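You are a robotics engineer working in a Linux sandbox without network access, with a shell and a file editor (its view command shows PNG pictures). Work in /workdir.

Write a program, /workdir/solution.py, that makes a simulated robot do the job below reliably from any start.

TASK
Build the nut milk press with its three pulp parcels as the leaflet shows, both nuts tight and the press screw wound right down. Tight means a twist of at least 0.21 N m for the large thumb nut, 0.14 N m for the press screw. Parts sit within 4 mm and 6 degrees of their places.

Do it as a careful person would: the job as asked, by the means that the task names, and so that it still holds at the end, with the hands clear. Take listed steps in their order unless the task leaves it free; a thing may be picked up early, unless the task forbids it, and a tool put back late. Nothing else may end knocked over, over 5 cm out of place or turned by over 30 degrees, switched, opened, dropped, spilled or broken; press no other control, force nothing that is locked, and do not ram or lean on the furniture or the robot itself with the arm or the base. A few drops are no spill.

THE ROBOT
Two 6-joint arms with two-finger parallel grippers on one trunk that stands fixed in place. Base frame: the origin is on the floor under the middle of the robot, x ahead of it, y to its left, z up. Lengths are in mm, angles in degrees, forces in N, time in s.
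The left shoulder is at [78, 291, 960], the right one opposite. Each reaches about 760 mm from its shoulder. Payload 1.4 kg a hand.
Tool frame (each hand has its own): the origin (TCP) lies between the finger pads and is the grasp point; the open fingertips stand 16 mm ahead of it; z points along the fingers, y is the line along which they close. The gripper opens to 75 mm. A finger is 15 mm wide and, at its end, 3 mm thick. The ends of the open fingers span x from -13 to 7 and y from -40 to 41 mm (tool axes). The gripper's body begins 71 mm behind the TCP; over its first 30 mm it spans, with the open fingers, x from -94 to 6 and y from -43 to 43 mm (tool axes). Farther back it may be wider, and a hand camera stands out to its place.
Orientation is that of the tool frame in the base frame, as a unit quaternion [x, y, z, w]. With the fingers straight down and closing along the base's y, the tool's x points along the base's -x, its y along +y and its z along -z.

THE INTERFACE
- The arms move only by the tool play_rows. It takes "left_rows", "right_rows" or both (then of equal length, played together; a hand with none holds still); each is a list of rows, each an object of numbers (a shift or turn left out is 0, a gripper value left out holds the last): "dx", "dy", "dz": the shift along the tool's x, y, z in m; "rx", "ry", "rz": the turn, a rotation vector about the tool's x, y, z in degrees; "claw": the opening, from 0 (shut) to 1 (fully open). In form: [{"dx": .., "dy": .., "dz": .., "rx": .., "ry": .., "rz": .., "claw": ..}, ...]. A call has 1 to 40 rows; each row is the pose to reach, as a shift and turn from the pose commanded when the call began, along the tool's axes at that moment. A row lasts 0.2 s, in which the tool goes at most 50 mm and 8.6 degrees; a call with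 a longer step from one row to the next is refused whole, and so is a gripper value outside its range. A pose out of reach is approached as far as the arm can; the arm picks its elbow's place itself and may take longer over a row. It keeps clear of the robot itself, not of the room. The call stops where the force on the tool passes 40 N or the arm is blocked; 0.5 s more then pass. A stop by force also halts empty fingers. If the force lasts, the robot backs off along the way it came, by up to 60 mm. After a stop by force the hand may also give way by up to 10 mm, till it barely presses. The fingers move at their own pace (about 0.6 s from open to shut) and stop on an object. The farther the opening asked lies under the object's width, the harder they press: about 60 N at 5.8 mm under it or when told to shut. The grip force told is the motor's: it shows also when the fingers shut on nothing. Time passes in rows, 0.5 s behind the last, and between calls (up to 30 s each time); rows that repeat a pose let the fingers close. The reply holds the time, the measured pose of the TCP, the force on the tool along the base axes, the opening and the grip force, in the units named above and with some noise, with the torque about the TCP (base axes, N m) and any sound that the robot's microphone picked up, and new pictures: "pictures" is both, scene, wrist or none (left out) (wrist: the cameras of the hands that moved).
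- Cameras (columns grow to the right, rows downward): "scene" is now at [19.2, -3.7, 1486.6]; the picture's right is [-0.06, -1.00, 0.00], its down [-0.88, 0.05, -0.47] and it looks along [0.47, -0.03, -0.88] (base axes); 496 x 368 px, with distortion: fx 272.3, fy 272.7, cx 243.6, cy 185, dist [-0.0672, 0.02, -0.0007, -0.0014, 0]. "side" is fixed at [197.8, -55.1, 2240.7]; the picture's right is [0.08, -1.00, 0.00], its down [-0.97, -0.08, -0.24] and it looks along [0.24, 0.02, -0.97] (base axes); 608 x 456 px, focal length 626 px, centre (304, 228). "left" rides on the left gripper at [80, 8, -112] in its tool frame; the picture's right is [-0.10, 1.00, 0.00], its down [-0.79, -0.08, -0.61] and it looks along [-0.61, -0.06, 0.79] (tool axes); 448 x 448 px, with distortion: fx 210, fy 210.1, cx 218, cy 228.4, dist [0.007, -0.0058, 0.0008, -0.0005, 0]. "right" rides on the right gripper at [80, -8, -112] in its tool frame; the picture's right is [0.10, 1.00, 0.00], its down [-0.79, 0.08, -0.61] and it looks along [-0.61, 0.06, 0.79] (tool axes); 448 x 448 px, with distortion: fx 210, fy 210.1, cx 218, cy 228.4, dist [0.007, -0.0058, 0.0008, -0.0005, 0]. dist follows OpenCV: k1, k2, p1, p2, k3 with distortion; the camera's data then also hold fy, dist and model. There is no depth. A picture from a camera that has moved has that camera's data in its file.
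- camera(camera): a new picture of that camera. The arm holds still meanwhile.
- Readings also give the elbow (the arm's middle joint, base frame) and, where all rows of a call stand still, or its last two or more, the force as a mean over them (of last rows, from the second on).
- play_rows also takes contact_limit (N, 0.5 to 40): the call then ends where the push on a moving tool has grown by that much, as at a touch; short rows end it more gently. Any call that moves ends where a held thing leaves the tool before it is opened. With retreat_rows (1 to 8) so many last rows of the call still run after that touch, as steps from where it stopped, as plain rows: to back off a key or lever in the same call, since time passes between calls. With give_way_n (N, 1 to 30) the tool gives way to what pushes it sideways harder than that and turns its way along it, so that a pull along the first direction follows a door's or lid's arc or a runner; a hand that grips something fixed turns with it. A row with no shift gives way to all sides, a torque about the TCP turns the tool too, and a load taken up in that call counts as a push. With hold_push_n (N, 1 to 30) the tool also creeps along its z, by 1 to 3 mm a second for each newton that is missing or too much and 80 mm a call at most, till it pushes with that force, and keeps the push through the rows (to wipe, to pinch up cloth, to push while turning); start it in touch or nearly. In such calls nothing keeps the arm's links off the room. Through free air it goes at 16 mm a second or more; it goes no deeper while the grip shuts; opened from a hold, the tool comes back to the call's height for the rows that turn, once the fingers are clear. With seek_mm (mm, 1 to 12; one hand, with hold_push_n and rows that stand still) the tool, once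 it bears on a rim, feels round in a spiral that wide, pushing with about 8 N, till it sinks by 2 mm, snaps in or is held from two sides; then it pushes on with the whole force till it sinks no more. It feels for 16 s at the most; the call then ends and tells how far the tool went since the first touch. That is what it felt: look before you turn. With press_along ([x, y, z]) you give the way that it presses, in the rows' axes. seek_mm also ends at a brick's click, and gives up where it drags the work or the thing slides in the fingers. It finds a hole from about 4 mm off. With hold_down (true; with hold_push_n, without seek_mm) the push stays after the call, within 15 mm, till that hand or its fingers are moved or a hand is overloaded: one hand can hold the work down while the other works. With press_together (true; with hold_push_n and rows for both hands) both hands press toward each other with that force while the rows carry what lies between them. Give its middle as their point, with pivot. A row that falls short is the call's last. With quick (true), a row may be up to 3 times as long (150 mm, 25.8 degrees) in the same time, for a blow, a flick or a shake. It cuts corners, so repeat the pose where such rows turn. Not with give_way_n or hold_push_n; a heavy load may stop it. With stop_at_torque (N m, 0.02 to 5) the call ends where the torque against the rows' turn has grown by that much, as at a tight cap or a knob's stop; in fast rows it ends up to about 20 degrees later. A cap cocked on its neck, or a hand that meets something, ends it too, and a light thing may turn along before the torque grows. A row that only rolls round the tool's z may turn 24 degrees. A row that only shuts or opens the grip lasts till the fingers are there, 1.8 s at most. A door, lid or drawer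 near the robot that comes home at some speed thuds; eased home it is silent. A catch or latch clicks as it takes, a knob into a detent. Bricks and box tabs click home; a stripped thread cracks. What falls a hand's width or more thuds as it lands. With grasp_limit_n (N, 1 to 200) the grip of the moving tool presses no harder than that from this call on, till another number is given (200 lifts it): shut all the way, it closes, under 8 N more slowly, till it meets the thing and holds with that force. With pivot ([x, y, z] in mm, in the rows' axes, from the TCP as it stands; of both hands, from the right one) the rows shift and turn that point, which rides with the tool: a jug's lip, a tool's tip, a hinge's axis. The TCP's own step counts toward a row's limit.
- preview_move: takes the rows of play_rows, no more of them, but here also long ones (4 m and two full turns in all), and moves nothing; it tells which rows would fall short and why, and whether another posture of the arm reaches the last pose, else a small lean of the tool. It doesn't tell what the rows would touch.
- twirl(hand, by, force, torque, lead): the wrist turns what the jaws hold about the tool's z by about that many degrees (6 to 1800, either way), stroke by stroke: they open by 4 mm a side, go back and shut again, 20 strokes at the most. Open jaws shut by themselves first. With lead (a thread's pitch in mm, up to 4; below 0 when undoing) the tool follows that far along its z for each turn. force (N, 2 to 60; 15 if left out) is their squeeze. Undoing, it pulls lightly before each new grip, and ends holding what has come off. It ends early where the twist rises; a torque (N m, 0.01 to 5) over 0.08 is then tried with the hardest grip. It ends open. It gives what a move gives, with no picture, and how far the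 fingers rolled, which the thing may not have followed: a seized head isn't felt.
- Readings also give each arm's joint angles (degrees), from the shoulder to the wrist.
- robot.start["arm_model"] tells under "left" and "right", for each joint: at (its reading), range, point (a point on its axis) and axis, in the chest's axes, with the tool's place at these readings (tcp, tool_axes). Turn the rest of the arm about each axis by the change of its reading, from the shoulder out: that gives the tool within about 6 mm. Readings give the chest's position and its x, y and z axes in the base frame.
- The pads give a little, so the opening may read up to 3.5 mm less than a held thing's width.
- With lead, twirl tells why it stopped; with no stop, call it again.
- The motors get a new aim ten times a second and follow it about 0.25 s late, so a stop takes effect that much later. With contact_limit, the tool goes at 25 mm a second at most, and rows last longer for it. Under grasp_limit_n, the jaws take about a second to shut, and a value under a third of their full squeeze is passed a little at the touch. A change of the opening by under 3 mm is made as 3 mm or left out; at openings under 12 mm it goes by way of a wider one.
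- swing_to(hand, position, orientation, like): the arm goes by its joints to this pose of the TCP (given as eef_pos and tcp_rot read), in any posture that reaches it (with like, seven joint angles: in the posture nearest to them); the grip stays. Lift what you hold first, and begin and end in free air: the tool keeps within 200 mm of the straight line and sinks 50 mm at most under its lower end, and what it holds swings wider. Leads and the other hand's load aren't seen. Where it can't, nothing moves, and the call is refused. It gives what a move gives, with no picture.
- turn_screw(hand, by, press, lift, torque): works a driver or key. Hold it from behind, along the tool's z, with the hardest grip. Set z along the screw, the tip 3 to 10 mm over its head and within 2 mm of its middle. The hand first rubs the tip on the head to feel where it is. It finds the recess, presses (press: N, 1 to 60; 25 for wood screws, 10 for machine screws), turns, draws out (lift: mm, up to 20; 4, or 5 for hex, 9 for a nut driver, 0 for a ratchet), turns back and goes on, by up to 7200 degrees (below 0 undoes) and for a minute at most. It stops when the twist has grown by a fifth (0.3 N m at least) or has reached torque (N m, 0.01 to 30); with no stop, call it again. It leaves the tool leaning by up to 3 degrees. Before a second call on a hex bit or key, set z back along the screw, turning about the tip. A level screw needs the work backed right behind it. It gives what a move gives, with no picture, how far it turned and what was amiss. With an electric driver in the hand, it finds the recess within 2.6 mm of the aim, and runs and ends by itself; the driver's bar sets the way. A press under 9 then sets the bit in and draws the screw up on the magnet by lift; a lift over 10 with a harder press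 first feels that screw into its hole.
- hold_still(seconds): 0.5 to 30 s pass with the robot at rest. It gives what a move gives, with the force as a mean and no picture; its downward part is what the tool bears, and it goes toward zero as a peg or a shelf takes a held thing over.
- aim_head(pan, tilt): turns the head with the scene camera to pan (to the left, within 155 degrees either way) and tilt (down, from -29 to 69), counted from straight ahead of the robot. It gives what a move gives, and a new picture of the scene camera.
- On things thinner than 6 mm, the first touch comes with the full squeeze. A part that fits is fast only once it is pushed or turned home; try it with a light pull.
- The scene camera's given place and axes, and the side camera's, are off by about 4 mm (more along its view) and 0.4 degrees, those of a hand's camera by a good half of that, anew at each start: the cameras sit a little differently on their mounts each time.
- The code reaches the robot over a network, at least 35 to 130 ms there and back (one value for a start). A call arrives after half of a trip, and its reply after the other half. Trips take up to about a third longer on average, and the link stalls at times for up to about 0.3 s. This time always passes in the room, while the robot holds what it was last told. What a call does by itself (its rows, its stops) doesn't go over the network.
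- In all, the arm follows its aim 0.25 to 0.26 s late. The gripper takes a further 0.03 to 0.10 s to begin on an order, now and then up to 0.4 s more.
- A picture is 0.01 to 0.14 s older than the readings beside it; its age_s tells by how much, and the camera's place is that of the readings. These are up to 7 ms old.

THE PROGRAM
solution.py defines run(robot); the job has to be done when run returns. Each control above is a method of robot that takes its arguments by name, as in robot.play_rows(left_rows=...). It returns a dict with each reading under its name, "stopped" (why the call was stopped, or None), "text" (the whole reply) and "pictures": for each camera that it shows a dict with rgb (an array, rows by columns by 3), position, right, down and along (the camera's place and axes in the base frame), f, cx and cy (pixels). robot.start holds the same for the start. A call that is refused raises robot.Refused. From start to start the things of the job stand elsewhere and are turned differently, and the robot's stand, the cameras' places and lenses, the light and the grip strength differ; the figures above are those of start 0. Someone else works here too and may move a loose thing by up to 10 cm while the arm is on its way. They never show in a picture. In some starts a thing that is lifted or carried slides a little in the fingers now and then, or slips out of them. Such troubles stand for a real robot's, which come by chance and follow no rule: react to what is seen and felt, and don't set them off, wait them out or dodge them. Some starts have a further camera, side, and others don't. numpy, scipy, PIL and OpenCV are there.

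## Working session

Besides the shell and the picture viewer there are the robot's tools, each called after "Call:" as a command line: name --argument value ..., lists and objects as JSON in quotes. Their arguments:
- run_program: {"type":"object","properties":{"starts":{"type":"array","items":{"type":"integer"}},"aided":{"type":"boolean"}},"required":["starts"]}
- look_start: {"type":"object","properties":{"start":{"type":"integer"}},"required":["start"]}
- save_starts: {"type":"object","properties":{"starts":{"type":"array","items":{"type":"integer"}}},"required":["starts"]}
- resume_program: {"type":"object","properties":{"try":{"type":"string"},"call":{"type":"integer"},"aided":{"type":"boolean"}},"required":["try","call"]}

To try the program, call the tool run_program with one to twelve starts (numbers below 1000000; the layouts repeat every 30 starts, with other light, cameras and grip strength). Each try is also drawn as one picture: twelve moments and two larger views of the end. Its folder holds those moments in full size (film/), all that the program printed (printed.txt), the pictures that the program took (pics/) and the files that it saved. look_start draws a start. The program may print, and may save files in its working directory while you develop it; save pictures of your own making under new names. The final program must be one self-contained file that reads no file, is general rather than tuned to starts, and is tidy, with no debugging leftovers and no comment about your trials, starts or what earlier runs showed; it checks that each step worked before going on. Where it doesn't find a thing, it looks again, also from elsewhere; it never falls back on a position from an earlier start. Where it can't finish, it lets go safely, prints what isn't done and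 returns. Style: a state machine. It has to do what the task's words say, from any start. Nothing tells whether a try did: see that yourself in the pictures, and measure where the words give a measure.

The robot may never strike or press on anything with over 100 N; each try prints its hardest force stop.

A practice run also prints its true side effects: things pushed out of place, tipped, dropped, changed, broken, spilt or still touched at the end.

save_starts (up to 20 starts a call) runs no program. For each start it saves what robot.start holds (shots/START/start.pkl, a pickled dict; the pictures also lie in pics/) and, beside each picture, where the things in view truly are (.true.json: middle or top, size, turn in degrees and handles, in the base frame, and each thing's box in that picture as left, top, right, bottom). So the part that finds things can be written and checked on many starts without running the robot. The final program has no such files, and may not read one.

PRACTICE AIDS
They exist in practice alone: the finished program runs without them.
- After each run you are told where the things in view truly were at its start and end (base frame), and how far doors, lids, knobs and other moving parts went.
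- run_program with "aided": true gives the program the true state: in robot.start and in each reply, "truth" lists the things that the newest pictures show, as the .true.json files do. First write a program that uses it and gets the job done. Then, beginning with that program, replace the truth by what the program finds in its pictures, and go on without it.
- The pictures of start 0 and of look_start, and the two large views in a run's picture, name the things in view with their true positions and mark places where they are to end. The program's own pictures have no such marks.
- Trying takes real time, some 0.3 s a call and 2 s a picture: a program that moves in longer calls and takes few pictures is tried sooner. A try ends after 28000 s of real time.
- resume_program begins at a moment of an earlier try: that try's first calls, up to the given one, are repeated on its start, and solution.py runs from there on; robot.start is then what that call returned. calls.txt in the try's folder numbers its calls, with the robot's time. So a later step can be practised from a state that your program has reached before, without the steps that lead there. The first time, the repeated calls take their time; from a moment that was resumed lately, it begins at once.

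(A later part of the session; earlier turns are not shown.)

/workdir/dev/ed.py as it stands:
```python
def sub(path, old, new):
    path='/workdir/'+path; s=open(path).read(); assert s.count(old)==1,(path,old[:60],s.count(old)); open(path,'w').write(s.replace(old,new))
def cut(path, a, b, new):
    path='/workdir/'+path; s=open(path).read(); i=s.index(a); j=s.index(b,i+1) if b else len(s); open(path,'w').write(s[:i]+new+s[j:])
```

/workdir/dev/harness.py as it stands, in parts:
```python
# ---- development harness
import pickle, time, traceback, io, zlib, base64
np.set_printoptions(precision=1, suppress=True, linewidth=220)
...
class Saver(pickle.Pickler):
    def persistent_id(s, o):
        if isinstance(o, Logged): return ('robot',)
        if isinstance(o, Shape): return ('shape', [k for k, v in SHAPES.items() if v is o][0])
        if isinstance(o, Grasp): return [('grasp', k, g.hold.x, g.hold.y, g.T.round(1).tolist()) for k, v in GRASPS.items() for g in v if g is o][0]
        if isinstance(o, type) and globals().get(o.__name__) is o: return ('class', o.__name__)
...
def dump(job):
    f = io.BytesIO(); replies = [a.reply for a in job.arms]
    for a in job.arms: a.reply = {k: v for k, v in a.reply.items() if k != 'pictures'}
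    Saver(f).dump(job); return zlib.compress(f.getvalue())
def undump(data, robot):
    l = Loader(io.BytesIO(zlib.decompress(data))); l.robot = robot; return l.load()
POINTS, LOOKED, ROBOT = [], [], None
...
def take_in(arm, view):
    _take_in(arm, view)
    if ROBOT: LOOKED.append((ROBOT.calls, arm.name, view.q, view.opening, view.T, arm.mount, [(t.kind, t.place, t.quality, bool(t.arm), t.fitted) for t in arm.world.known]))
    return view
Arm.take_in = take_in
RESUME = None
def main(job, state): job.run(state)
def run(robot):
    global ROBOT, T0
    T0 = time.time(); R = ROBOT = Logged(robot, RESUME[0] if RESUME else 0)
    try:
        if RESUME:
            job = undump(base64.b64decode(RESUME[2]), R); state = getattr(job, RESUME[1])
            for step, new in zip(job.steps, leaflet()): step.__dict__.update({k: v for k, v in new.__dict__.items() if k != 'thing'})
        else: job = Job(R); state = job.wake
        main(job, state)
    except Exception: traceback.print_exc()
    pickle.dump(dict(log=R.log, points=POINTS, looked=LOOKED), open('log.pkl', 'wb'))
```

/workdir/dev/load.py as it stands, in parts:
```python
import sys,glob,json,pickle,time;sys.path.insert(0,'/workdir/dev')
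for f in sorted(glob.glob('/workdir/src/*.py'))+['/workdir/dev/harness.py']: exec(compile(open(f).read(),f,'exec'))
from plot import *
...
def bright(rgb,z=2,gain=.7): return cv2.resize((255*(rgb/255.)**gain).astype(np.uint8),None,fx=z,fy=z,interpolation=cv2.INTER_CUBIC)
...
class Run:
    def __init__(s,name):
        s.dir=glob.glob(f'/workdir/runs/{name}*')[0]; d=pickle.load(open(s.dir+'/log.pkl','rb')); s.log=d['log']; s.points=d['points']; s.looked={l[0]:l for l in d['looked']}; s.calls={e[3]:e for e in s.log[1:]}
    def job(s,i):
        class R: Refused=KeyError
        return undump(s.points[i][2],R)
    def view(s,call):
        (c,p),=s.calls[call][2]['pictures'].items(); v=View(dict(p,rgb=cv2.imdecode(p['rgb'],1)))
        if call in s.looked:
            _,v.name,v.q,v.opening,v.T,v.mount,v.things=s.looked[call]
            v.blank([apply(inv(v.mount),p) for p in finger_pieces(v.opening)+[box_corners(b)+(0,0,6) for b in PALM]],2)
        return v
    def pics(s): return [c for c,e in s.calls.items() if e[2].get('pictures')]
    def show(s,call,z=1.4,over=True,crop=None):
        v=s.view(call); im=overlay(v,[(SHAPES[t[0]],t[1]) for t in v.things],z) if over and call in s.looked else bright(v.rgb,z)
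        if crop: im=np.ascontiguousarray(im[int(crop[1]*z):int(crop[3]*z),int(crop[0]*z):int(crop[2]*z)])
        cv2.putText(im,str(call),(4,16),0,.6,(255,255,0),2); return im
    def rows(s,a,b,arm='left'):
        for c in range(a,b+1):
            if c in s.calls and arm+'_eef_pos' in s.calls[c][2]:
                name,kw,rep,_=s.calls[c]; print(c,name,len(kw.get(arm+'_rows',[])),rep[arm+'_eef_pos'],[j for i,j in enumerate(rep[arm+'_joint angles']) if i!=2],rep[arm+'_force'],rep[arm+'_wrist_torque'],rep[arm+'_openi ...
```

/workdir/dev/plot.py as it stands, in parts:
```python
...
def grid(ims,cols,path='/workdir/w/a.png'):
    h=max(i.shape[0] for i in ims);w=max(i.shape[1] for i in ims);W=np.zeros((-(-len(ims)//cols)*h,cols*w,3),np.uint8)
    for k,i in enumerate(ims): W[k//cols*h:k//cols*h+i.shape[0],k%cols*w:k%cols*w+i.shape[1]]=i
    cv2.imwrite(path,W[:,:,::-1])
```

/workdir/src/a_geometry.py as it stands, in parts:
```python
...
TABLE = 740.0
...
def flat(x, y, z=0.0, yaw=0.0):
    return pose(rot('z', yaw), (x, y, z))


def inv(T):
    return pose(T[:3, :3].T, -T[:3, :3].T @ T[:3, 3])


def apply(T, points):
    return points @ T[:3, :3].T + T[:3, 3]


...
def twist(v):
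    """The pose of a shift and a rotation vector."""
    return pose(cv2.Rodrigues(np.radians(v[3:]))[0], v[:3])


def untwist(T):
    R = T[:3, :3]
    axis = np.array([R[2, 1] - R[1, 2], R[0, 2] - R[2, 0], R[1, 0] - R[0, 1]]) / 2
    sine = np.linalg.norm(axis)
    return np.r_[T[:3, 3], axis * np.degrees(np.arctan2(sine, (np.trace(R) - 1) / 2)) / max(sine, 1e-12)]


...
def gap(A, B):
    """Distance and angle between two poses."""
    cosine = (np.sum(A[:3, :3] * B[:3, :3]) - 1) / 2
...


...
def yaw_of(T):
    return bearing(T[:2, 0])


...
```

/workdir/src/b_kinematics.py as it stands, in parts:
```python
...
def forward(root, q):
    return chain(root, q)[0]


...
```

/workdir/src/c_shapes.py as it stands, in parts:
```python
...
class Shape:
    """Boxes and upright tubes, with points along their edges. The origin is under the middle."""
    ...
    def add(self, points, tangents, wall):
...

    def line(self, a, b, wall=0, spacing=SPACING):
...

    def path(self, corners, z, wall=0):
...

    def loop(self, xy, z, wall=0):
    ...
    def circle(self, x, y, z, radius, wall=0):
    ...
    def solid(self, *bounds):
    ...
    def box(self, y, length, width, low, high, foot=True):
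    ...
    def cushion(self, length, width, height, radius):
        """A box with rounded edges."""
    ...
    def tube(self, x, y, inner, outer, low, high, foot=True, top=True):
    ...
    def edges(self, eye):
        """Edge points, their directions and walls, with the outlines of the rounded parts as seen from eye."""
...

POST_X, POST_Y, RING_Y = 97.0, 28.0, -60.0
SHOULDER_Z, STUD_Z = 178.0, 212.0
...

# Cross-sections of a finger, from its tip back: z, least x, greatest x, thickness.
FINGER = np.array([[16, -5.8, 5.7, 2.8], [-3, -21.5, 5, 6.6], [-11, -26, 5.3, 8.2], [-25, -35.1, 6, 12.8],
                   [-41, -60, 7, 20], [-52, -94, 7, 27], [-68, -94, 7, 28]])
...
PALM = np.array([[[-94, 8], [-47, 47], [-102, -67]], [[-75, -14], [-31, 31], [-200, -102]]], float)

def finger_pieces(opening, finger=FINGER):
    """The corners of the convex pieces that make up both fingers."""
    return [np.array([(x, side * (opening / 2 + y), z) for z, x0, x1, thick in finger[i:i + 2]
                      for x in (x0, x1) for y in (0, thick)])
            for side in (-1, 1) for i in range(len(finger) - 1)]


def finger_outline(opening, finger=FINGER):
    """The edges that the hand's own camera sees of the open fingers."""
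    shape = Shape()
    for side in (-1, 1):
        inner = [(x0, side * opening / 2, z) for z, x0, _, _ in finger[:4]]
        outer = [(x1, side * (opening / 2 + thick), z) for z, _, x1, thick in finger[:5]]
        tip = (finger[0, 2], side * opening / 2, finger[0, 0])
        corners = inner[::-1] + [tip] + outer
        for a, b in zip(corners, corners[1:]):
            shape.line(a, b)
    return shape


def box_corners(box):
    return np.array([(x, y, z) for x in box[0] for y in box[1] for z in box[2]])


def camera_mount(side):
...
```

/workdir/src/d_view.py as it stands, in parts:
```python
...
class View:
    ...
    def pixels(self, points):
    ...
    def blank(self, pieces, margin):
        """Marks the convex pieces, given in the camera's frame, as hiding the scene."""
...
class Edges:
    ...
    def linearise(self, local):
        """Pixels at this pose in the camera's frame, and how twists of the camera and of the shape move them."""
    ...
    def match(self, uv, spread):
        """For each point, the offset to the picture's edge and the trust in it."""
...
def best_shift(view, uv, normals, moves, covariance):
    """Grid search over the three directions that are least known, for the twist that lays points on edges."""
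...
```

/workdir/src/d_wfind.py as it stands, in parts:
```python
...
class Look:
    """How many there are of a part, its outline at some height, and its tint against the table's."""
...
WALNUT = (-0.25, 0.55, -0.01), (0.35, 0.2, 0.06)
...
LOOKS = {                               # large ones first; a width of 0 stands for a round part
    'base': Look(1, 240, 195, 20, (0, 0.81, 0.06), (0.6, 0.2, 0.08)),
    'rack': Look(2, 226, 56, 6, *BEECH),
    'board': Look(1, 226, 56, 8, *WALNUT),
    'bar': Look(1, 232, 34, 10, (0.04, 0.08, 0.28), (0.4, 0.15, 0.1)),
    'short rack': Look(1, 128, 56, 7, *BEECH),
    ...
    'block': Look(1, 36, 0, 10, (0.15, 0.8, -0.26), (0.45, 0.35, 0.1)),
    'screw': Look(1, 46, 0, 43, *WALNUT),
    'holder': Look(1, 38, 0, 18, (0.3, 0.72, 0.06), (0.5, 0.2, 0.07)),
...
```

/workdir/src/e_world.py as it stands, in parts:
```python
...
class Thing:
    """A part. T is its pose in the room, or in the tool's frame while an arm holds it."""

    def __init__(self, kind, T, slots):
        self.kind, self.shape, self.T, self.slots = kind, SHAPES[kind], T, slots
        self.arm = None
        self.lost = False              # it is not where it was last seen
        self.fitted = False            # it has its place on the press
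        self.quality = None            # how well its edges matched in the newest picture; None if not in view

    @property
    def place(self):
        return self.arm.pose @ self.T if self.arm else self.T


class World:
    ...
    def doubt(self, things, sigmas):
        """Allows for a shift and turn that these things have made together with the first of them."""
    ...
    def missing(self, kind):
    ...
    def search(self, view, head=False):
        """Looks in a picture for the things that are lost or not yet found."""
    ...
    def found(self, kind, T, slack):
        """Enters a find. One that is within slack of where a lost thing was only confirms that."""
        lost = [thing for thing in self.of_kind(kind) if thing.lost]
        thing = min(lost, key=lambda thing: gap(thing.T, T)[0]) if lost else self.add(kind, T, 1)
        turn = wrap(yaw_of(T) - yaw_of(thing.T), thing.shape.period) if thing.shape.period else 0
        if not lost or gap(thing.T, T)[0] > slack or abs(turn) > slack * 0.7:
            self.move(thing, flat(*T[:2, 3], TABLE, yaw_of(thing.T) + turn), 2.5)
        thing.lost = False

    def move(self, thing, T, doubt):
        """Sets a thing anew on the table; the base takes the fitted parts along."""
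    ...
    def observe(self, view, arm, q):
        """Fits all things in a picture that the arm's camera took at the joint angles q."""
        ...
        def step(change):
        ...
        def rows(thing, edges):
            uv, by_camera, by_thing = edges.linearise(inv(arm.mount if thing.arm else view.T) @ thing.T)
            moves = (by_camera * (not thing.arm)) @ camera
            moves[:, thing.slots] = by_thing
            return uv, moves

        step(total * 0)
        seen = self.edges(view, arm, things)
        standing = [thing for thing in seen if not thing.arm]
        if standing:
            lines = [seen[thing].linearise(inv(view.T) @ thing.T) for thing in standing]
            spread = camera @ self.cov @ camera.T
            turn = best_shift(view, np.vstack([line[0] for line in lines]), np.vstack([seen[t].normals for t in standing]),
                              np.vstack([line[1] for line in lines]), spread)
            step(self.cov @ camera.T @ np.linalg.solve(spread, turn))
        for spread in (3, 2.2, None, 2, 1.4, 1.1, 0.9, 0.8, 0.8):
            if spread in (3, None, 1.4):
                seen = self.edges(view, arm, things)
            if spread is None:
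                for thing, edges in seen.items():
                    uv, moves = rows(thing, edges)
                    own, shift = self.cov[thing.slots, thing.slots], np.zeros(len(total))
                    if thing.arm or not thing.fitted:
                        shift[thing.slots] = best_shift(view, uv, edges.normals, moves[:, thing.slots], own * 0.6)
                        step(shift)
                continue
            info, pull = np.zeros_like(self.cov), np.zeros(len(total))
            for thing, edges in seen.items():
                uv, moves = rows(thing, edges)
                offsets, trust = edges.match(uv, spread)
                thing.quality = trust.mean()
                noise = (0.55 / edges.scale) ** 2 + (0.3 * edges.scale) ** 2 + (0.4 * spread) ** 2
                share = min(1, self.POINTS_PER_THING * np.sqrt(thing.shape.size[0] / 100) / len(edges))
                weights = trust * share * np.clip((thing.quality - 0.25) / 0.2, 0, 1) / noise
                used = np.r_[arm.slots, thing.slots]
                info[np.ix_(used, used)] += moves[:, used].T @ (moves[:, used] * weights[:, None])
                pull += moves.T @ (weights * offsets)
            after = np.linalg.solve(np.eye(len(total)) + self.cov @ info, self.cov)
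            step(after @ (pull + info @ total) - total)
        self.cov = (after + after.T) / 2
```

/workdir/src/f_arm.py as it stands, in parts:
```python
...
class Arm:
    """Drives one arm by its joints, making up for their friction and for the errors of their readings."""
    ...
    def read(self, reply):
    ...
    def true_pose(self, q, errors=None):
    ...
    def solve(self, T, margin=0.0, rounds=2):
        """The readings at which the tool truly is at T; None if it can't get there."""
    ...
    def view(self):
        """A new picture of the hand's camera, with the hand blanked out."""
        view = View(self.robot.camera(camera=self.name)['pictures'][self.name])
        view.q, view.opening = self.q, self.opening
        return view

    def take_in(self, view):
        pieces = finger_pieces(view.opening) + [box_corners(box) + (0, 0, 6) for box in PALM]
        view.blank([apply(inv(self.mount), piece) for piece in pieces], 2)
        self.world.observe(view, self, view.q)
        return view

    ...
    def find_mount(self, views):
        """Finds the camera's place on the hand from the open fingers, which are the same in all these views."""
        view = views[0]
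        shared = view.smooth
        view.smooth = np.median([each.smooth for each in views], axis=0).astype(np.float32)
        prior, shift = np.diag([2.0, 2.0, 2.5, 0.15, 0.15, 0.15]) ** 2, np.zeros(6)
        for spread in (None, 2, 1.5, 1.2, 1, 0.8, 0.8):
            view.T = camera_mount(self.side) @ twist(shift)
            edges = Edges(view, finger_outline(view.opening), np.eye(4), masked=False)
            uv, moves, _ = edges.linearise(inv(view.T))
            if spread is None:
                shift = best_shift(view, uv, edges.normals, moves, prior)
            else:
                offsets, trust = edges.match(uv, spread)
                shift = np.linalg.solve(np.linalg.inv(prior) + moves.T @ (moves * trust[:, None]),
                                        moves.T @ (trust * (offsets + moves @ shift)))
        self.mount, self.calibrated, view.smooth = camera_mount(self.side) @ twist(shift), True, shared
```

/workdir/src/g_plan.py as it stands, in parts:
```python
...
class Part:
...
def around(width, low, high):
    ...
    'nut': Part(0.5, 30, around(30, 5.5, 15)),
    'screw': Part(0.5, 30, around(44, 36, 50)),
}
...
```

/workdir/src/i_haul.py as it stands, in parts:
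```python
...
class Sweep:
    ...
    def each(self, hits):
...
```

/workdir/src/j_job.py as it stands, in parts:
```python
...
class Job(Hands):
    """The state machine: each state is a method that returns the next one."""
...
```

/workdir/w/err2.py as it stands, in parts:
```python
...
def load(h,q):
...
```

View /workdir/w/a.png

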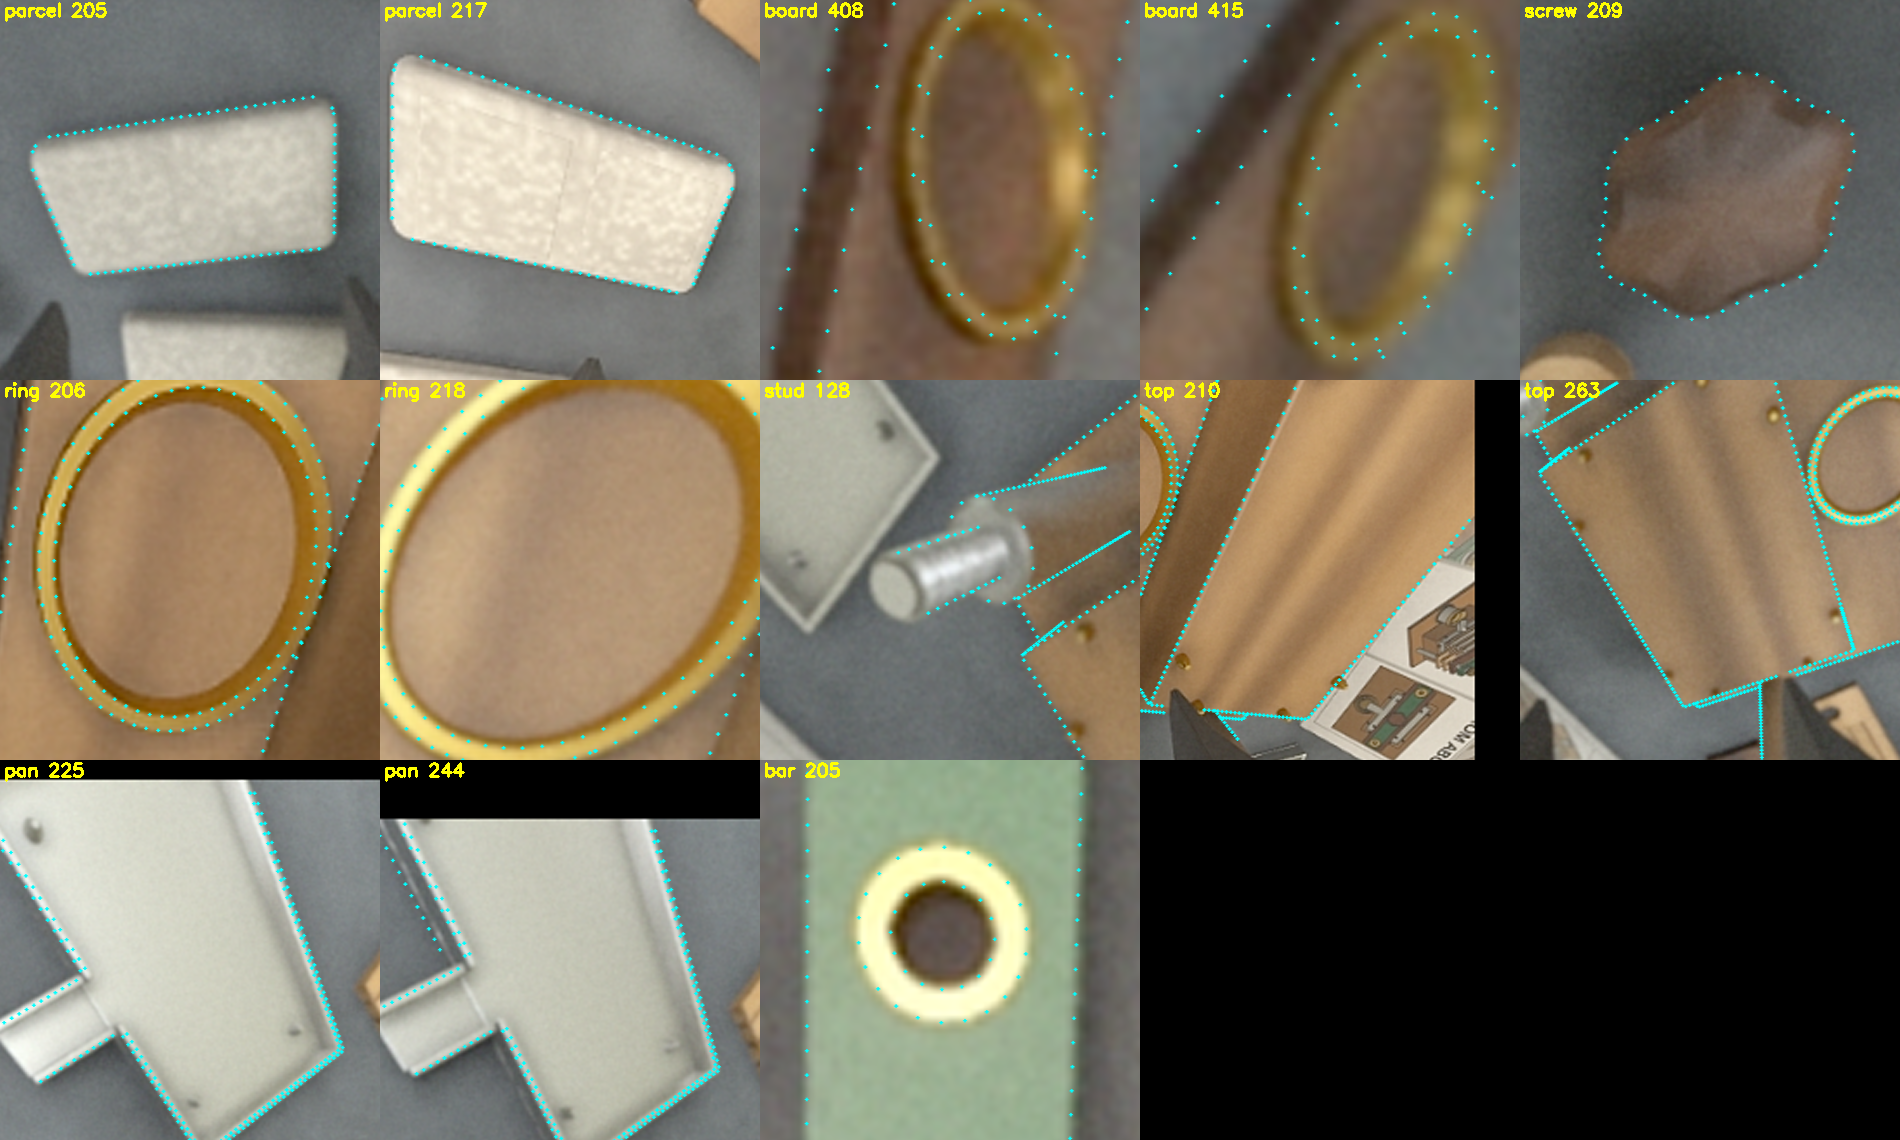

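```bash
cd /workdir; cp src/c_shapes.py w/c_shapes_dim.py; cat > w/e.py <<'E'
exec(open('/workdir/dev/ed.py').read())
cut('src/c_shapes.py',"POST_X, POST_Y","# Cross-sections",'''POST_X, POST_Y, RING_Y = 97.0, 28.0, -61.8
SHOULDER_Z, STUD_Z = 178.0, 212.0


def make_shapes():
    base = Shape(360).box(0, 240, 195, 0, 13.6).box(POST_Y, 158, 112, 13.6, 67.5)
    base.tube(0, RING_Y, 28.2, 31.2, 13.6, 19.4, foot=False).circle(0, RING_Y, 13.6, 28.2, wall=6)
    rack, short = Shape().box(0, 226, 56, 0, 8), Shape().box(0, 128, 56, 0, 10)
    board = Shape().box(0, 226, 56, 0, 11).tube(0, 0, 20.5, 23.3, 11, 16, foot=False)
    bar = Shape().box(0, 232, 34, 0, 14).circle(0, 0, 14, 10.6).circle(0, 0, 14, 6.4)
    for x in (-POST_X, POST_X):
        base.tube(x, POST_Y, 0, 7.3, 13.6, SHOULDER_Z, foot=False).tube(x, POST_Y, 0, 3.7, SHOULDER_Z, STUD_Z - 0.5, foot=False)
        rack.circle(x, 0, 8, 8.4)
        board.circle(x, 0, 11, 8.4)
        bar.circle(x, 0, 14, 4.6)
    for y in (-17.1, -5.7, 5.7, 17.1):
        rack.line((-78, y, 8), (78, y, 8), spacing=9)
        short.line((-64, y, 10), (64, y, 10), spacing=9)
    pan = Shape(360).solid(-70, 70, -48, 48, 0, 2).solid(-70, 70, 46, 48, 0, 17).solid(-10, 10, -84, -48, 0, 2)
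    for side in (-1, 1):
        for inset in (0, 2):
            x, y = side * (70 - inset), 48 - inset
            pan.path([(side * 10, -y), (x, -y), (x, y), (0, y)], 17)
            pan.line((side * (10 - inset), -48, 10.5), (side * (10 - inset), -84, 10.5))
        pan.path([(0, -84), (side * 10, -84), (side * 10, -48), (side * 70, -48), (side * 70, 48), (0, 48)], 0, 9)
        pan.solid(*sorted((side * 68, side * 70)), -48, 48, 0, 17).solid(*sorted((side * 10, side * 70)), -48, -46, 0, 17)
        pan.solid(*sorted((side * 8, side * 10)), -84, -48, 0, 10.5)
    screw = Shape(60, skin=2.7).tube(0, 0, 0, 4.8, 0, 40, top=False)
    screw.tubes.append((0, 0, 0, 24, 37.5, 55))
    for z in (53, 40):
        screw.loop([(22.7 + 1.3 * np.cos(6 * a)) * np.array([np.cos(a), np.sin(a)]) for a in np.arange(48) * np.pi / 24], z, 53 - z)
    return {
        'base': base, 'pan': pan, 'rack': rack, 'short rack': short, 'board': board, 'bar': bar, 'screw': screw,
        'parcel': Shape(skin=2).cushion(99.4, 51.4, 16, 4.2),
        'block': Shape(0).tube(0, 0, 0, 18, 0, 16),
        'cup': Shape(0).tube(0, 0, 25.3, 27.6, 0, 36, foot=False).circle(0, 0, 2, 22.9),
        'sieve': Shape(0).tube(0, 0, 25.4, 28.6, 12, 24).tube(0, 0, 22, 24.6, 0, 12, foot=False, top=False).circle(0, 0, 1.5, 16.3),
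        'collar': Shape(0).tube(0, 0, 4.2, 11, 0, 8, foot=False),
        'nut': Shape(0).tube(0, 0, 4.2, 14.5, 5.8, 15).tube(0, 0, 0, 7, 0, 5.8, foot=False, top=False),
        'holder': Shape(0).tube(0, 0, 6.5, 19, 0, 24),
    }


SHAPES = make_shapes()

''')
sub('src/g_plan.py',"'screw': Part(0.5, 30, around(44, 36, 50))","'screw': Part(0.5, 30, around(43, 39, 53))")
sub('src/d_wfind.py',"Look(1, 46, 0, 43, *WALNUT)","Look(1, 46, 0, 47, *WALNUT)")
E
python w/e.py
cat > w/t.py <<'E'
exec(open('/workdir/dev/load.py').read())
seen=set(); ims=[]
for d in sorted(glob.glob('runs/01[2-6]*'))[::-1]:
    st=d.split('start')[1]
    if st in seen: continue
    try: r=Run(d[5:])
    except Exception as e: continue
    seen.add(st)
    for n,side in (('left',1),('right',-1)):
        cs=[c for c,l in r.looked.items() if l[1]==n][:6]; vs=[r.view(c) for c in cs]; print(st,n,untwist(inv(camera_mount(side))@vs[0].mount),vs[0].opening)
        if n=='left':
            v=vs[0]; v.rgb=np.median([x.rgb for x in vs],0); im=bright(v.rgb,4,.6); v.T=v.mount
            for p in v.pixels(finger_outline(v.opening).points): cv2.circle(im,tuple(np.int32(((p+.5)*4-.5)*16)),20,(0,255,255),-1,cv2.LINE_AA,4)
            ims.append(np.hstack([im[760:1300,260:720],im[740:1280,1040:1500]]))
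grid(ims[:4],2)
E
python w/t.py
```

```text
46 left [ 0.14  1.03 -4.46 -0.07  0.02  0.11] 75.0
46 right [ 0.93 -1.67 -1.18 -0.06  0.01 -0.02] 75.0
39 left [ 0.63  0.6   5.7  -0.05  0.03  0.07] 75.0
39 right [ 2.62 -0.79  2.21 -0.03  0.04  0.01] 75.0
2 left [ 0.9  -0.84  3.42 -0.08  0.01 -0.01] 75.1
2 right [ 0.37 -4.3  -1.27 -0.04  0.01 -0.02] 75.1
33 left [ 1.19  0.08 -3.68 -0.09  0.01 -0.05] 75.0
33 right [-0.42 -2.75  2.65 -0.03 -0.02 -0.03] 75.0
38 left [ 0.4   1.79  6.55 -0.09  0.01 -0.03] 75.0
38 right [ 1.02  1.54 -1.97 -0.04  0.01  0.  ] 75.0
```

View /workdir/w/a.png

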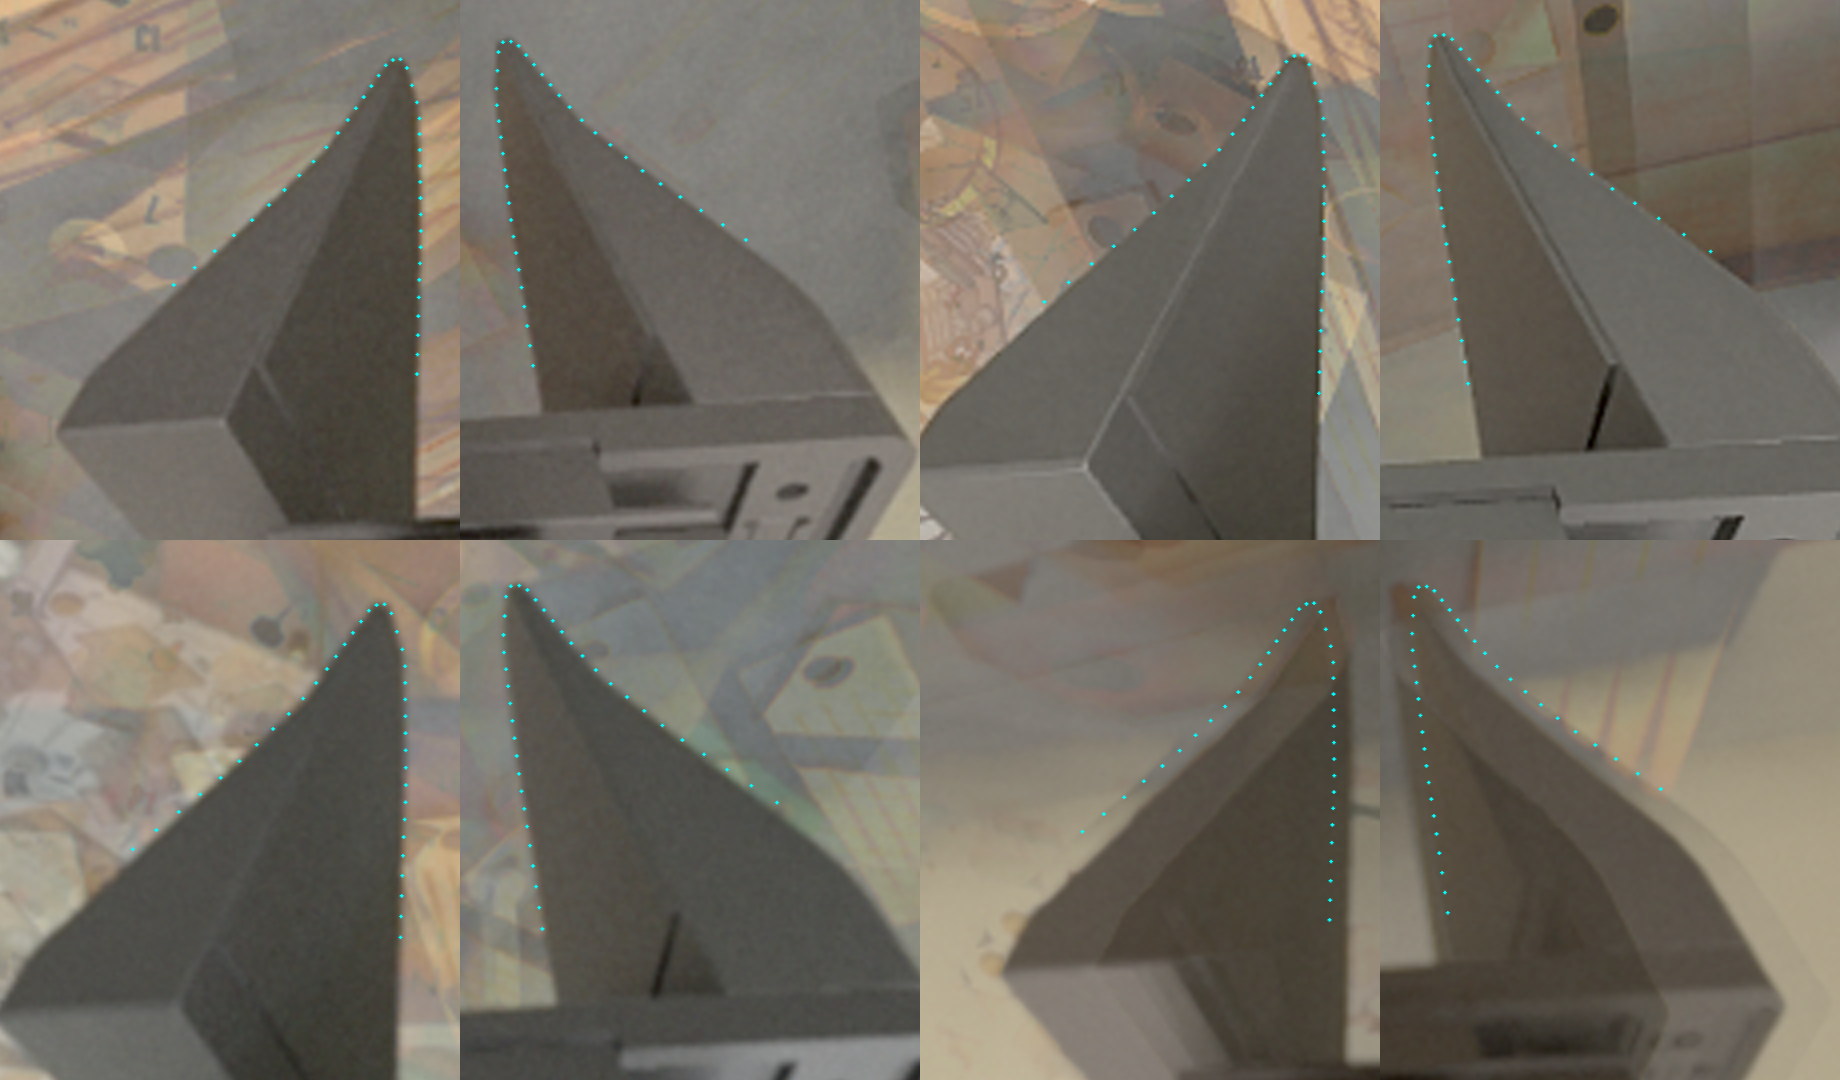

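```bash
cd /workdir; cat > w/e.py <<'E'
exec(open('/workdir/dev/ed.py').read())
cut('src/c_shapes.py',"def finger_outline","def box_corners",'''def finger_outline(opening):
    """The edges that the hand's own camera sees of the open fingers."""
    shape, seen = Shape(), FINGER - (2, 0, 0, 0)
    for side in (-1, 1):
        inner = [(x0, side * opening / 2, z) for z, x0, _, _ in seen[:4]]
        outer = [(x1, side * (opening / 2 + thick), z) for z, _, x1, thick in seen[:5]]
        corners = inner[::-1] + [(seen[0, 2], side * opening / 2, seen[0, 0])] + outer
        for a, b in zip(corners, corners[1:]):
            shape.line(a, b)
    return shape


''')
cut('src/c_shapes.py',"def finger_pieces","def finger_outline",'''def finger_pieces(opening):
    """The corners of the convex pieces that make up both fingers."""
    return [np.array([(x, side * (opening / 2 + y), z) for z, x0, x1, thick in FINGER[i:i + 2] for x in (x0, x1) for y in (0, thick)])
            for side in (-1, 1) for i in range(len(FINGER) - 1)]


''')
sub('src/f_arm.py',"np.diag([2.0, 2.0, 2.5, 0.15, 0.15, 0.15])","np.diag([2.0, 2.0, 4, 0.15, 0.15, 0.15])")
sub('src/f_arm.py',"""        pieces = finger_pieces(view.opening) + [box_corners(box) + (0, 0, 6) for box in PALM]
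        view.blank([apply(inv(self.mount), piece) for piece in pieces], 2)
        self.world.observe""","""        self.world.observe""")
sub('src/f_arm.py',"""        view.q, view.opening = self.q, self.opening
        return view
""","""        view.q, view.opening = self.q, self.opening
        return view
""")
sub('src/f_arm.py',"""        self.world.observe(view, self, view.q)""","""        pieces = [piece - (0, 0, 1) for piece in finger_pieces(view.opening)] + [box_corners(box) + (0, 0, 4) for box in PALM]
        view.blank([apply(inv(self.mount), piece) for piece in pieces], 2)
        self.world.observe(view, self, view.q)""")
sub('src/f_arm.py',"A new picture of the hand's camera, with the hand blanked out.","A new picture of the hand's camera.")
open('/workdir/src/d_view.py','a').write('''

def locate(view, standing, covariance):
    """The twist of the camera that lays the edges of standing things, given with their poses, on those in the picture."""
    def lines(turn):
        parts = [edges.linearise(inv(view.T @ twist(turn)) @ T) for edges, T in standing]
        return [part[0] for part in parts], np.vstack([part[1] for part in parts])

    found, normals = [], np.vstack([edges.normals for edges, _ in standing])
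    for widening in (1, 4, 12, 30):
        uv, moves = lines(np.zeros(6))
        turn = best_shift(view, np.vstack(uv), normals, moves, covariance * widening)
        for spread in (4, 3, 2, 1.5, 1.2):
            uv, moves = lines(turn)
            offsets, trust = np.hstack([edges.match(each, spread) for (edges, _), each in zip(standing, uv)])
            weighted = moves.T * trust / spread ** 2
            turn = np.linalg.solve(np.linalg.inv(covariance * widening) + weighted @ moves, weighted @ (offsets + moves @ turn))
        found.append((trust.mean() - 0.002 * widening, turn))
        if trust.mean() > 0.76:
            break
    return max(found, key=lambda each: each[0])[1]
''')
cut('src/e_world.py',"        standing = [thing for thing in seen","        for spread in (3, 2.2",'''        standing = [(edges, thing.T) for thing, edges in seen.items() if not thing.arm]
        if standing:
            spread = camera @ self.cov @ camera.T
            turn = locate(view, standing, spread + np.diag([1, 1, 1, 0.02, 0.02, 0.02]))
            if turn @ np.linalg.solve(spread, turn) > 25:
                arm.doubt()
            step(self.cov @ camera.T @ np.linalg.solve(camera @ self.cov @ camera.T, turn))
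''')
sub('src/e_world.py',"np.clip((thing.quality - 0.25) / 0.2, 0, 1) / noise","np.clip((thing.quality - 0.45) / 0.17, 0, 1) / noise")
sub('src/e_world.py',"for spread in (3, 2.2, None, 2, 1.4, 1.1, 0.9, 0.8, 0.8):\n            if spread in (3, None, 1.4):","for spread in (2.2, None, 2, 1.4, 1.1, 0.9, 0.8, 0.8):\n            if spread in (2.2, None, 1.4):")
sub('src/f_arm.py',"    @property\n    def pose(self):","""    def doubt(self):
        \"\"\"Allows for a tool that is farther off than the error model can explain.\"\"\"
        local = slice(self.slots.stop - 6, self.slots.stop)
        self.world.cov[local, local] += np.diag(self.PRIOR[-6:] ** 2 * 12)

    @property
    def pose(self):""")
sub('src/e_world.py',"self.move(thing, flat(*T[:2, 3], TABLE, yaw_of(thing.T) + turn), 2.5)","self.move(thing, flat(*T[:2, 3], TABLE, yaw_of(thing.T) + turn), slack * 0.45)")
E
python w/e.py
cat >> dev/load.py <<'E'
def replay(r,upto=30):
    """The survey of a logged run, done anew."""
    class R: start=r.log[0][2]; Refused=KeyError
    J=Job(R); pics=[c for c in r.pics() if c<=upto]; J.world.search(r.view(pics[0]),head=True)
    for arm in (J.right,J.left):
        vs=[r.view(c) for c in pics[1:] if r.looked[c][1]==arm.name]
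        for v in vs: v.free[2:-2,2:-2]=1
        arm.find_mount(vs)
        for v in vs: J.world.search(arm.take_in(v))
    return J
E
cat > w/t.py <<'E'
exec(open('/workdir/dev/load.py').read())
import copy
for name in sys.argv[1:]:
    r=Run(name); J=replay(r); print(name,[k for k in LOOKS if J.world.missing(k)],J.left.errors[:24]); data=dump(J); out=[]; t0=time.time()
    for c in [c for c in r.looked if c>30][:(25 if name[2]=='6' else 1)]:
        K=undump(data,J.robot); v=r.view(c); arm=getattr(K,v.name); P=arm.true_pose(v.q)@arm.mount; arm.take_in(v); T=v.T
        qs=[t.quality for t in K.world.things if t.quality]; row=[np.mean(qs),*gap(P,T)]
        for s in (2,4):
            K=undump(data,J.robot); arm=getattr(K,v.name); arm.errors[18:24]+=np.random.default_rng(c).normal(size=6)*np.array([1,1,1,.3,.3,.3])*s; arm.take_in(v); row.append(gap(T,v.T)[0])
        out.append(row)
    print(np.array(out).T.round(1),(time.time()-t0)/len(out)/3)
E
export OMP_NUM_THREADS=1 OPENBLAS_NUM_THREADS=1; (python w/t.py 015_start46 016_start46 > w/o0 & python w/t.py 016_start39 016_start2 > w/o1; wait); cat w/o0 w/o1
```

```text
Traceback (most recent call last):
  File "/workdir/w/t.py", line 4, in <module>
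    r=Run(name); J=replay(r); print(name,[k for k in LOOKS if J.world.missing(k)],J.left.errors[:24]); data=dump(J); out=[]; t0=time.time()
                   ~~~~~~^^^
  File "<string>", line 45, in replay
KeyError: 7
Traceback (most recent call last):
  File "/workdir/w/t.py", line 4, in <module>
    r=Run(name); J=replay(r); print(name,[k for k in LOOKS if J.world.missing(k)],J.left.errors[:24]); data=dump(J); out=[]; t0=time.time()
                   ~~~~~~^^^
  File "<string>", line 45, in replay
KeyError: 7
```

```bash
cd /workdir; cat > w/e.py <<'E'
exec(open('/workdir/dev/ed.py').read())
cut('dev/load.py',"def replay",None,'''def replay(r,upto=30):
    """The survey of a logged run, done anew."""
    class R: start=r.log[0][2]; Refused=KeyError
    J=Job(R); views={'left':[],'right':[]}
    for name,kw,rep,c in r.log[1:upto+1]:
        if name=='aim_head': J.world.search(r.view(c),head=True)
        elif name=='camera':
            arm=getattr(J,kw['camera']); v=r.view(c); v.free[2:-2,2:-2]=1; v.q,v.opening=arm.q,arm.opening; views[arm.name].append(v)
        else:
            for arm in J.arms: arm.read(rep)
    for arm in (J.right,J.left):
        arm.find_mount(views[arm.name])
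        for v in views[arm.name]: J.world.search(arm.take_in(v))
    return J
''')
sub('dev/harness.py',"LOOKED.append((ROBOT.calls, arm.name","LOOKED.append((view.call, arm.name")
sub('dev/harness.py',"Arm.take_in = take_in\n","""Arm.take_in = take_in
_view, _send, SENT = Arm.view, Arm.send, {}
def view_(arm):
    view = _view(arm); view.call = ROBOT.calls; return view
def send_(arm, aims, *a, **k):
    try: _send(arm, aims, *a, **k)
    finally: SENT[ROBOT.calls] = (arm.name, np.array(aims), arm.q, arm.pose, arm.held and arm.held.place, sys._getframe(1).f_code.co_name + '<' + sys._getframe(2).f_code.co_name)
Arm.view, Arm.send = view_, send_
""")
sub('dev/harness.py',"import pickle, time","import sys, pickle, time")
sub('dev/harness.py',"looked=LOOKED)","looked=LOOKED, sent=SENT)")
sub('dev/load.py',"s.points=d['points'];","s.points=d['points']; s.sent=d.get('sent');")
E
python w/e.py;export OMP_NUM_THREADS=1 OPENBLAS_NUM_THREADS=1; (python w/t.py 015_start46 016_start46 > w/o0 & python w/t.py 016_start39 016_start2 > w/o1; wait); cat w/o0 w/o1
```

```text
015_start46 ['holder'] [-9.91  9.17  0.5  -0.12 -0.48 -0.28 -0.57  0.14 -0.33 -1.85  0.8  -2.89 -0.    0.05 -0.02  0.58  0.67 -0.    0.02  0.19 -0.21  0.1  -0.29 -0.07]
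016_start39 ['holder'] [-9.14 -2.59  0.1  -0.23 -0.6   0.03  0.07 -0.22  0.03 -2.99  1.56  4.63 -0.    0.04 -0.    0.49  0.67 -0.    0.39  0.49  0.54  0.02 -0.14  0.05]Traceback (most recent call last):
  File "/workdir/w/t.py", line 4, in <module>
    r=Run(name); J=replay(r); print(name,[k for k in LOOKS if J.world.missing(k)],J.left.errors[:24]); data=dump(J); out=[]; t0=time.time()
                                                                                                            ~~~~^^^
  File "/workdir/dev/harness.py", line 31, in dump
    Saver(f).dump(job); return zlib.compress(f.getvalue())
    ~~~~~~~~~~~~~^^^^^
AttributeError: Can't get local object 'replay.<locals>.R'
Traceback (most recent call last):
  File "/workdir/w/t.py", line 4, in <module>
    r=Run(name); J=replay(r); print(name,[k for k in LOOKS if J.world.missing(k)],J.left.errors[:24]); data=dump(J); out=[]; t0=time.time()
                                                                                                            ~~~~^^^
  File "/workdir/dev/harness.py", line 31, in dump
    Saver(f).dump(job); return zlib.compress(f.getvalue())
    ~~~~~~~~~~~~~^^^^^
AttributeError: Can't get local object 'replay.<locals>.R'
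```

```bash
cd /workdir; sed -i 's/if isinstance(o, Logged): return/if isinstance(o, Logged) or (isinstance(o, type) and o.__name__ == "R"): return/' dev/harness.py; export OMP_NUM_THREADS=1 OPENBLAS_NUM_THREADS=1; (python w/t.py 015_start46 016_start46 > w/o0 & python w/t.py 016_start39 016_start2 > w/o1; wait); cat w/o0 w/o1
```

```text
015_start46 ['holder'] [-9.91  9.17  0.5  -0.12 -0.48 -0.28 -0.57  0.14 -0.33 -1.85  0.8  -2.89 -0.    0.05 -0.02  0.58  0.67 -0.    0.02  0.19 -0.21  0.1  -0.29 -0.07]
[[0.8]
 [0.8]
 [0.6]
 [0.9]
 [3.2]] 0.42627588907877606
016_start46 ['holder'] [-9.61  8.36  0.4  -0.02 -0.4  -0.25 -0.5   0.06 -0.31 -1.85  0.8  -2.85 -0.    0.04 -0.02  0.59  0.67 -0.   -0.02  0.06 -0.13  0.14 -0.26 -0.06]
[[0.8 0.8 0.8 0.8 0.8 0.8 0.8 0.8 0.8 0.8 0.8 0.8 0.8 0.8 0.8 0.8 0.8 0.8 0.8 0.8 0.8 0.8 0.8 0.8 0.8]
 [0.8 0.6 1.4 0.5 1.1 1.4 1.4 1.  1.2 1.4 1.  1.7 1.4 2.1 1.7 1.6 1.  2.2 0.8 2.6 1.9 0.9 2.3 2.4 1.6]
 [0.5 0.5 0.5 0.6 0.5 0.6 0.6 0.5 0.5 0.5 0.5 0.5 0.6 0.6 0.6 0.7 0.7 0.7 0.5 0.6 0.6 0.6 0.9 0.7 0.7]
 [0.5 1.3 0.4 0.5 0.2 0.1 0.1 0.9 0.1 0.1 0.3 0.2 0.7 0.5 0.4 0.5 0.5 0.5 0.1 0.2 0.3 1.1 4.2 0.9 0.2]
 [0.9 0.5 0.1 0.2 0.3 0.3 0.1 0.3 0.3 0.1 0.2 0.2 0.5 1.3 0.8 0.3 0.1 0.9 0.1 0.2 4.3 1.  5.6 0.4 0.1]] 0.3408639748891195
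016_start39 ['holder'] [-9.14 -2.59  0.1  -0.23 -0.6   0.03  0.07 -0.22  0.03 -2.99  1.56  4.63 -0.    0.04 -0.    0.49  0.67 -0.    0.39  0.49  0.54  0.02 -0.14  0.05]
[[ 0.8  0.8  0.8  0.8  0.8  0.8  0.8  0.8  0.8  0.8  0.9  0.8  0.8  0.8  0.8  0.9  0.8  0.8  0.8  0.8  0.8  0.8  0.8  0.8  0.8]
 [ 1.5  0.7  0.8  0.9  0.9  1.9  1.4  1.   1.2  0.8  0.4  0.7  1.   1.2  1.5  1.2  1.4  1.4  0.5  1.9  1.6  0.9  1.1  1.   1.9]
 [ 0.6  0.5  0.6  0.5  0.6  0.6  0.5  0.6  0.6  0.5  0.6  0.6  0.5  0.5  0.6  0.5  0.6  0.7  0.6  0.6  0.6  0.6  0.5  0.5  0.6]
 [ 1.2  1.7  0.3  0.4  1.3  0.3  1.2  0.2  0.5  0.9  0.9  0.1  0.6  0.2  0.6  0.3  0.6  0.5  0.4  0.8  1.2  1.2  0.5  1.   2.1]
 [ 0.3  0.7  1.9  3.1  0.5  0.7  0.4  6.   1.   0.5  0.3  0.1  1.1  1.7  1.3  0.3  1.1  1.1 10.2  4.7  0.8  2.6  1.1  1.9  1.2]] 0.33793128013610835
016_start2 [] [ 5.28  1.79  0.26 -0.01 -0.83  0.16  0.33  0.57 -0.26 -0.26 -0.24 -0.11 -0.    0.04 -0.02  0.48  0.67 -0.    0.36  0.21 -0.32 -0.   -0.28 -0.02]
[[0.8 0.8 0.8 0.8 0.8 0.8 0.8 0.8 0.8 0.8 0.8 0.8 0.8 0.8 0.7 0.7 0.7 0.8 0.8 0.8 0.8 0.7 0.8 0.8 0.8]
 [0.6 1.5 1.5 1.1 1.6 2.2 1.9 0.8 1.7 1.3 2.4 3.3 2.7 1.3 1.4 0.8 1.2 1.7 0.9 2.1 1.6 2.7 2.1 1.8 1.2]
 [0.5 0.6 0.7 0.5 0.7 0.7 0.7 0.6 0.6 0.6 0.6 0.6 1.  0.7 0.7 0.7 0.7 0.5 0.7 0.6 0.6 0.7 0.7 0.6 0.6]
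 [1.6 0.4 0.5 0.1 0.1 0.1 0.2 0.2 0.3 0.4 0.4 0.8 0.2 0.6 0.2 0.3 0.7 0.4 0.1 0.3 0.7 1.5 0.7 0.7 0.1]
 [0.3 3.1 0.  0.3 3.9 0.1 0.1 2.3 0.6 0.5 0.5 0.6 0.3 0.2 1.5 2.4 2.1 0.8 0.  0.2 0.2 1.3 0.2 0.2 0.5]] 0.38768011411031084
```

```bash
cd /workdir; cat > w/t.py <<'E'
exec(open('/workdir/dev/load.py').read())
r=Run('015_start33'); J=r.job(22); a=J.left; r.rows(286,297)
print([(t.kind,t.T[:2,3]) for t in J.world.things if t.kind in('screw','holder','bar','block')])
kw=r.calls[295][1]; A=forward(a.root,a.aim)
for row in kw['left_rows'][:8]: print((A@twist(np.array([row[k] for k in('dx','dy','dz','rx','ry','rz')])*(1000,1000,1000,1,1,1)))[:3,3],end=' ')
print(r.calls[295][2]['text'][:900])
grid([r.show(294,1.6),r.show(301 if 301 in r.pics() else [c for c in r.pics() if c>295][0],1.9)],2)
E
python w/t.py
```

```text
286 play_rows 2 [356.3, -148.5, 771.8] [61.0, 69.9, 42.7, 65.8, 89.8, -106.3] [1.4, -0.9, -0.1] [0.01, 0.0, 0.02] 72.6 0.0 
287 play_rows 2 [355.6, -146.0, 771.4] [60.9, 69.9, 42.8, 66.4, 89.8, -106.3] [-2.4, 3.1, -0.1] [0.06, -0.01, 0.0] 72.6 0.0 
288 play_rows 2 [355.1, -145.2, 768.2] [60.9, 69.9, 43.5, 65.7, 89.8, -106.3] [-0.2, 1.8, -1.0] [-0.01, -0.02, -0.02] 72.6 0.1 
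289 play_rows 1 [355.1, -145.0, 768.0] [60.9, 69.9, 43.5, 65.7, 89.8, -106.3] [-1.7, 2.5, 0.0] [-0.01, -0.04, 0.02] 72.6 0.1 
290 play_rows 1 [355.2, -145.0, 768.1] [60.9, 69.9, 43.5, 65.8, 89.8, -106.3] [-1.7, 1.9, 0.1] [-0.01, -0.05, 0.0] 55.1 17.1 
291 play_rows 1 [355.3, -145.0, 768.1] [60.9, 69.9, 43.5, 65.8, 89.8, -106.3] [-1.4, 1.6, -1.0] [-0.01, 0.01, -0.02] 55.1 16.8 
292 play_rows 6 [354.5, -142.2, 801.1] [60.9, 68.4, 39.0, 72.7, 89.8, -106.4] [0.2, 0.4, -2.7] [-0.08, -0.03, 0.04] 55.1 16.7 
293 play_rows 1 [354.1, -142.8, 799.8] [60.9, 68.5, 39.1, 72.4, 89.9, -106.4] [4.2, -6.9, 1.2] [0.07, 0.05, -0.01] 55.1 17.2 
295 play_rows 38 [316.5, -69.6, 974.4] [60.6, 31.9, 65.5, 76.5, 89.9, -105.8] [-1.1, 0.3, 0.4] [-0.02, 0.05, 0.03] 25.5 0.1 stopped in row 6 (left hand): the held thing left the tool; the commanded pose is now the measured one
296 play_rows 2 [317.1, -69.4, 974.3] [60.5, 31.9, 65.4, 76.5, 89.9, -105.8] [-0.3, 0.2, -2.1] [0.03, -0.02, 0.03] 0.0 24.3 
297 play_rows 1 [317.1, -69.3, 974.3] [60.5, 31.9, 65.4, 76.5, 89.9, -105.8] [-2.3, 1.6, -1.6] [-0.03, 0.03, 0.03] 25.1 0.1 
[('bar', array([325.82,  67.36])), ('block', array([394.57, -71.32])), ('holder', array([404.61,  88.61])), ('screw', array([415.02, 120.71]))]
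[ 351.52 -135.71  826.12] [ 346.44 -126.62  864.39] [ 339.35 -113.94  901.27] [330.28 -97.7  936.25] [319.26 -77.98 968.78] [314.01 -54.12 992.27] [329.57 -33.14 993.53] [340.32 -13.39 993.75] clock: 505.2
left_eef_pos: [316.5, -69.6, 974.4]
left_tcp_rot: [0.992, 0.118, 0.019, 0.05]
left_force: [-1.1, 0.3, 0.4]
left_wrist_torque: [-0.02, 0.05, 0.03]
left_opening: 25.5
left_gripper_force: 0.1
left_joint angles: [60.6, 31.9, 0.0, 65.5, 76.5, 89.9, -105.8]
left_elbow: [137.8, 160.9, 1183.9]
right_eef_pos: [118.4, -514.2, 1032.7]
right_tcp_rot: [0.611, 0.786, -0.047, 0.073]
right_force: [0.2, 0.3, -0.2]
right_wrist_torque: [-0.03, 0.0, -0.03]
right_opening: 75.0
right_gripper_force: 0.1
right_joint angles: [-75.3, -9.2, 0.0, 100.0, 79.2, 89.3, 0.4]
right_elbow: [54.3, -278.9, 1220.8]
left joints allow a turn about the tool's z of: [10.0, -60.0]
chest position: [0.1, 0.0, 960.0]
chest axes: [[1.0, 0.0, 0.0], [0.0, 1.0, 0.0], [0.0, 0.0, 1.0]]
head pan, tilt: [12.0, 55.0]
heard: thud
stopped in row 6 (left hand): the held thing left the tool; the commanded pose is now the measured on
```

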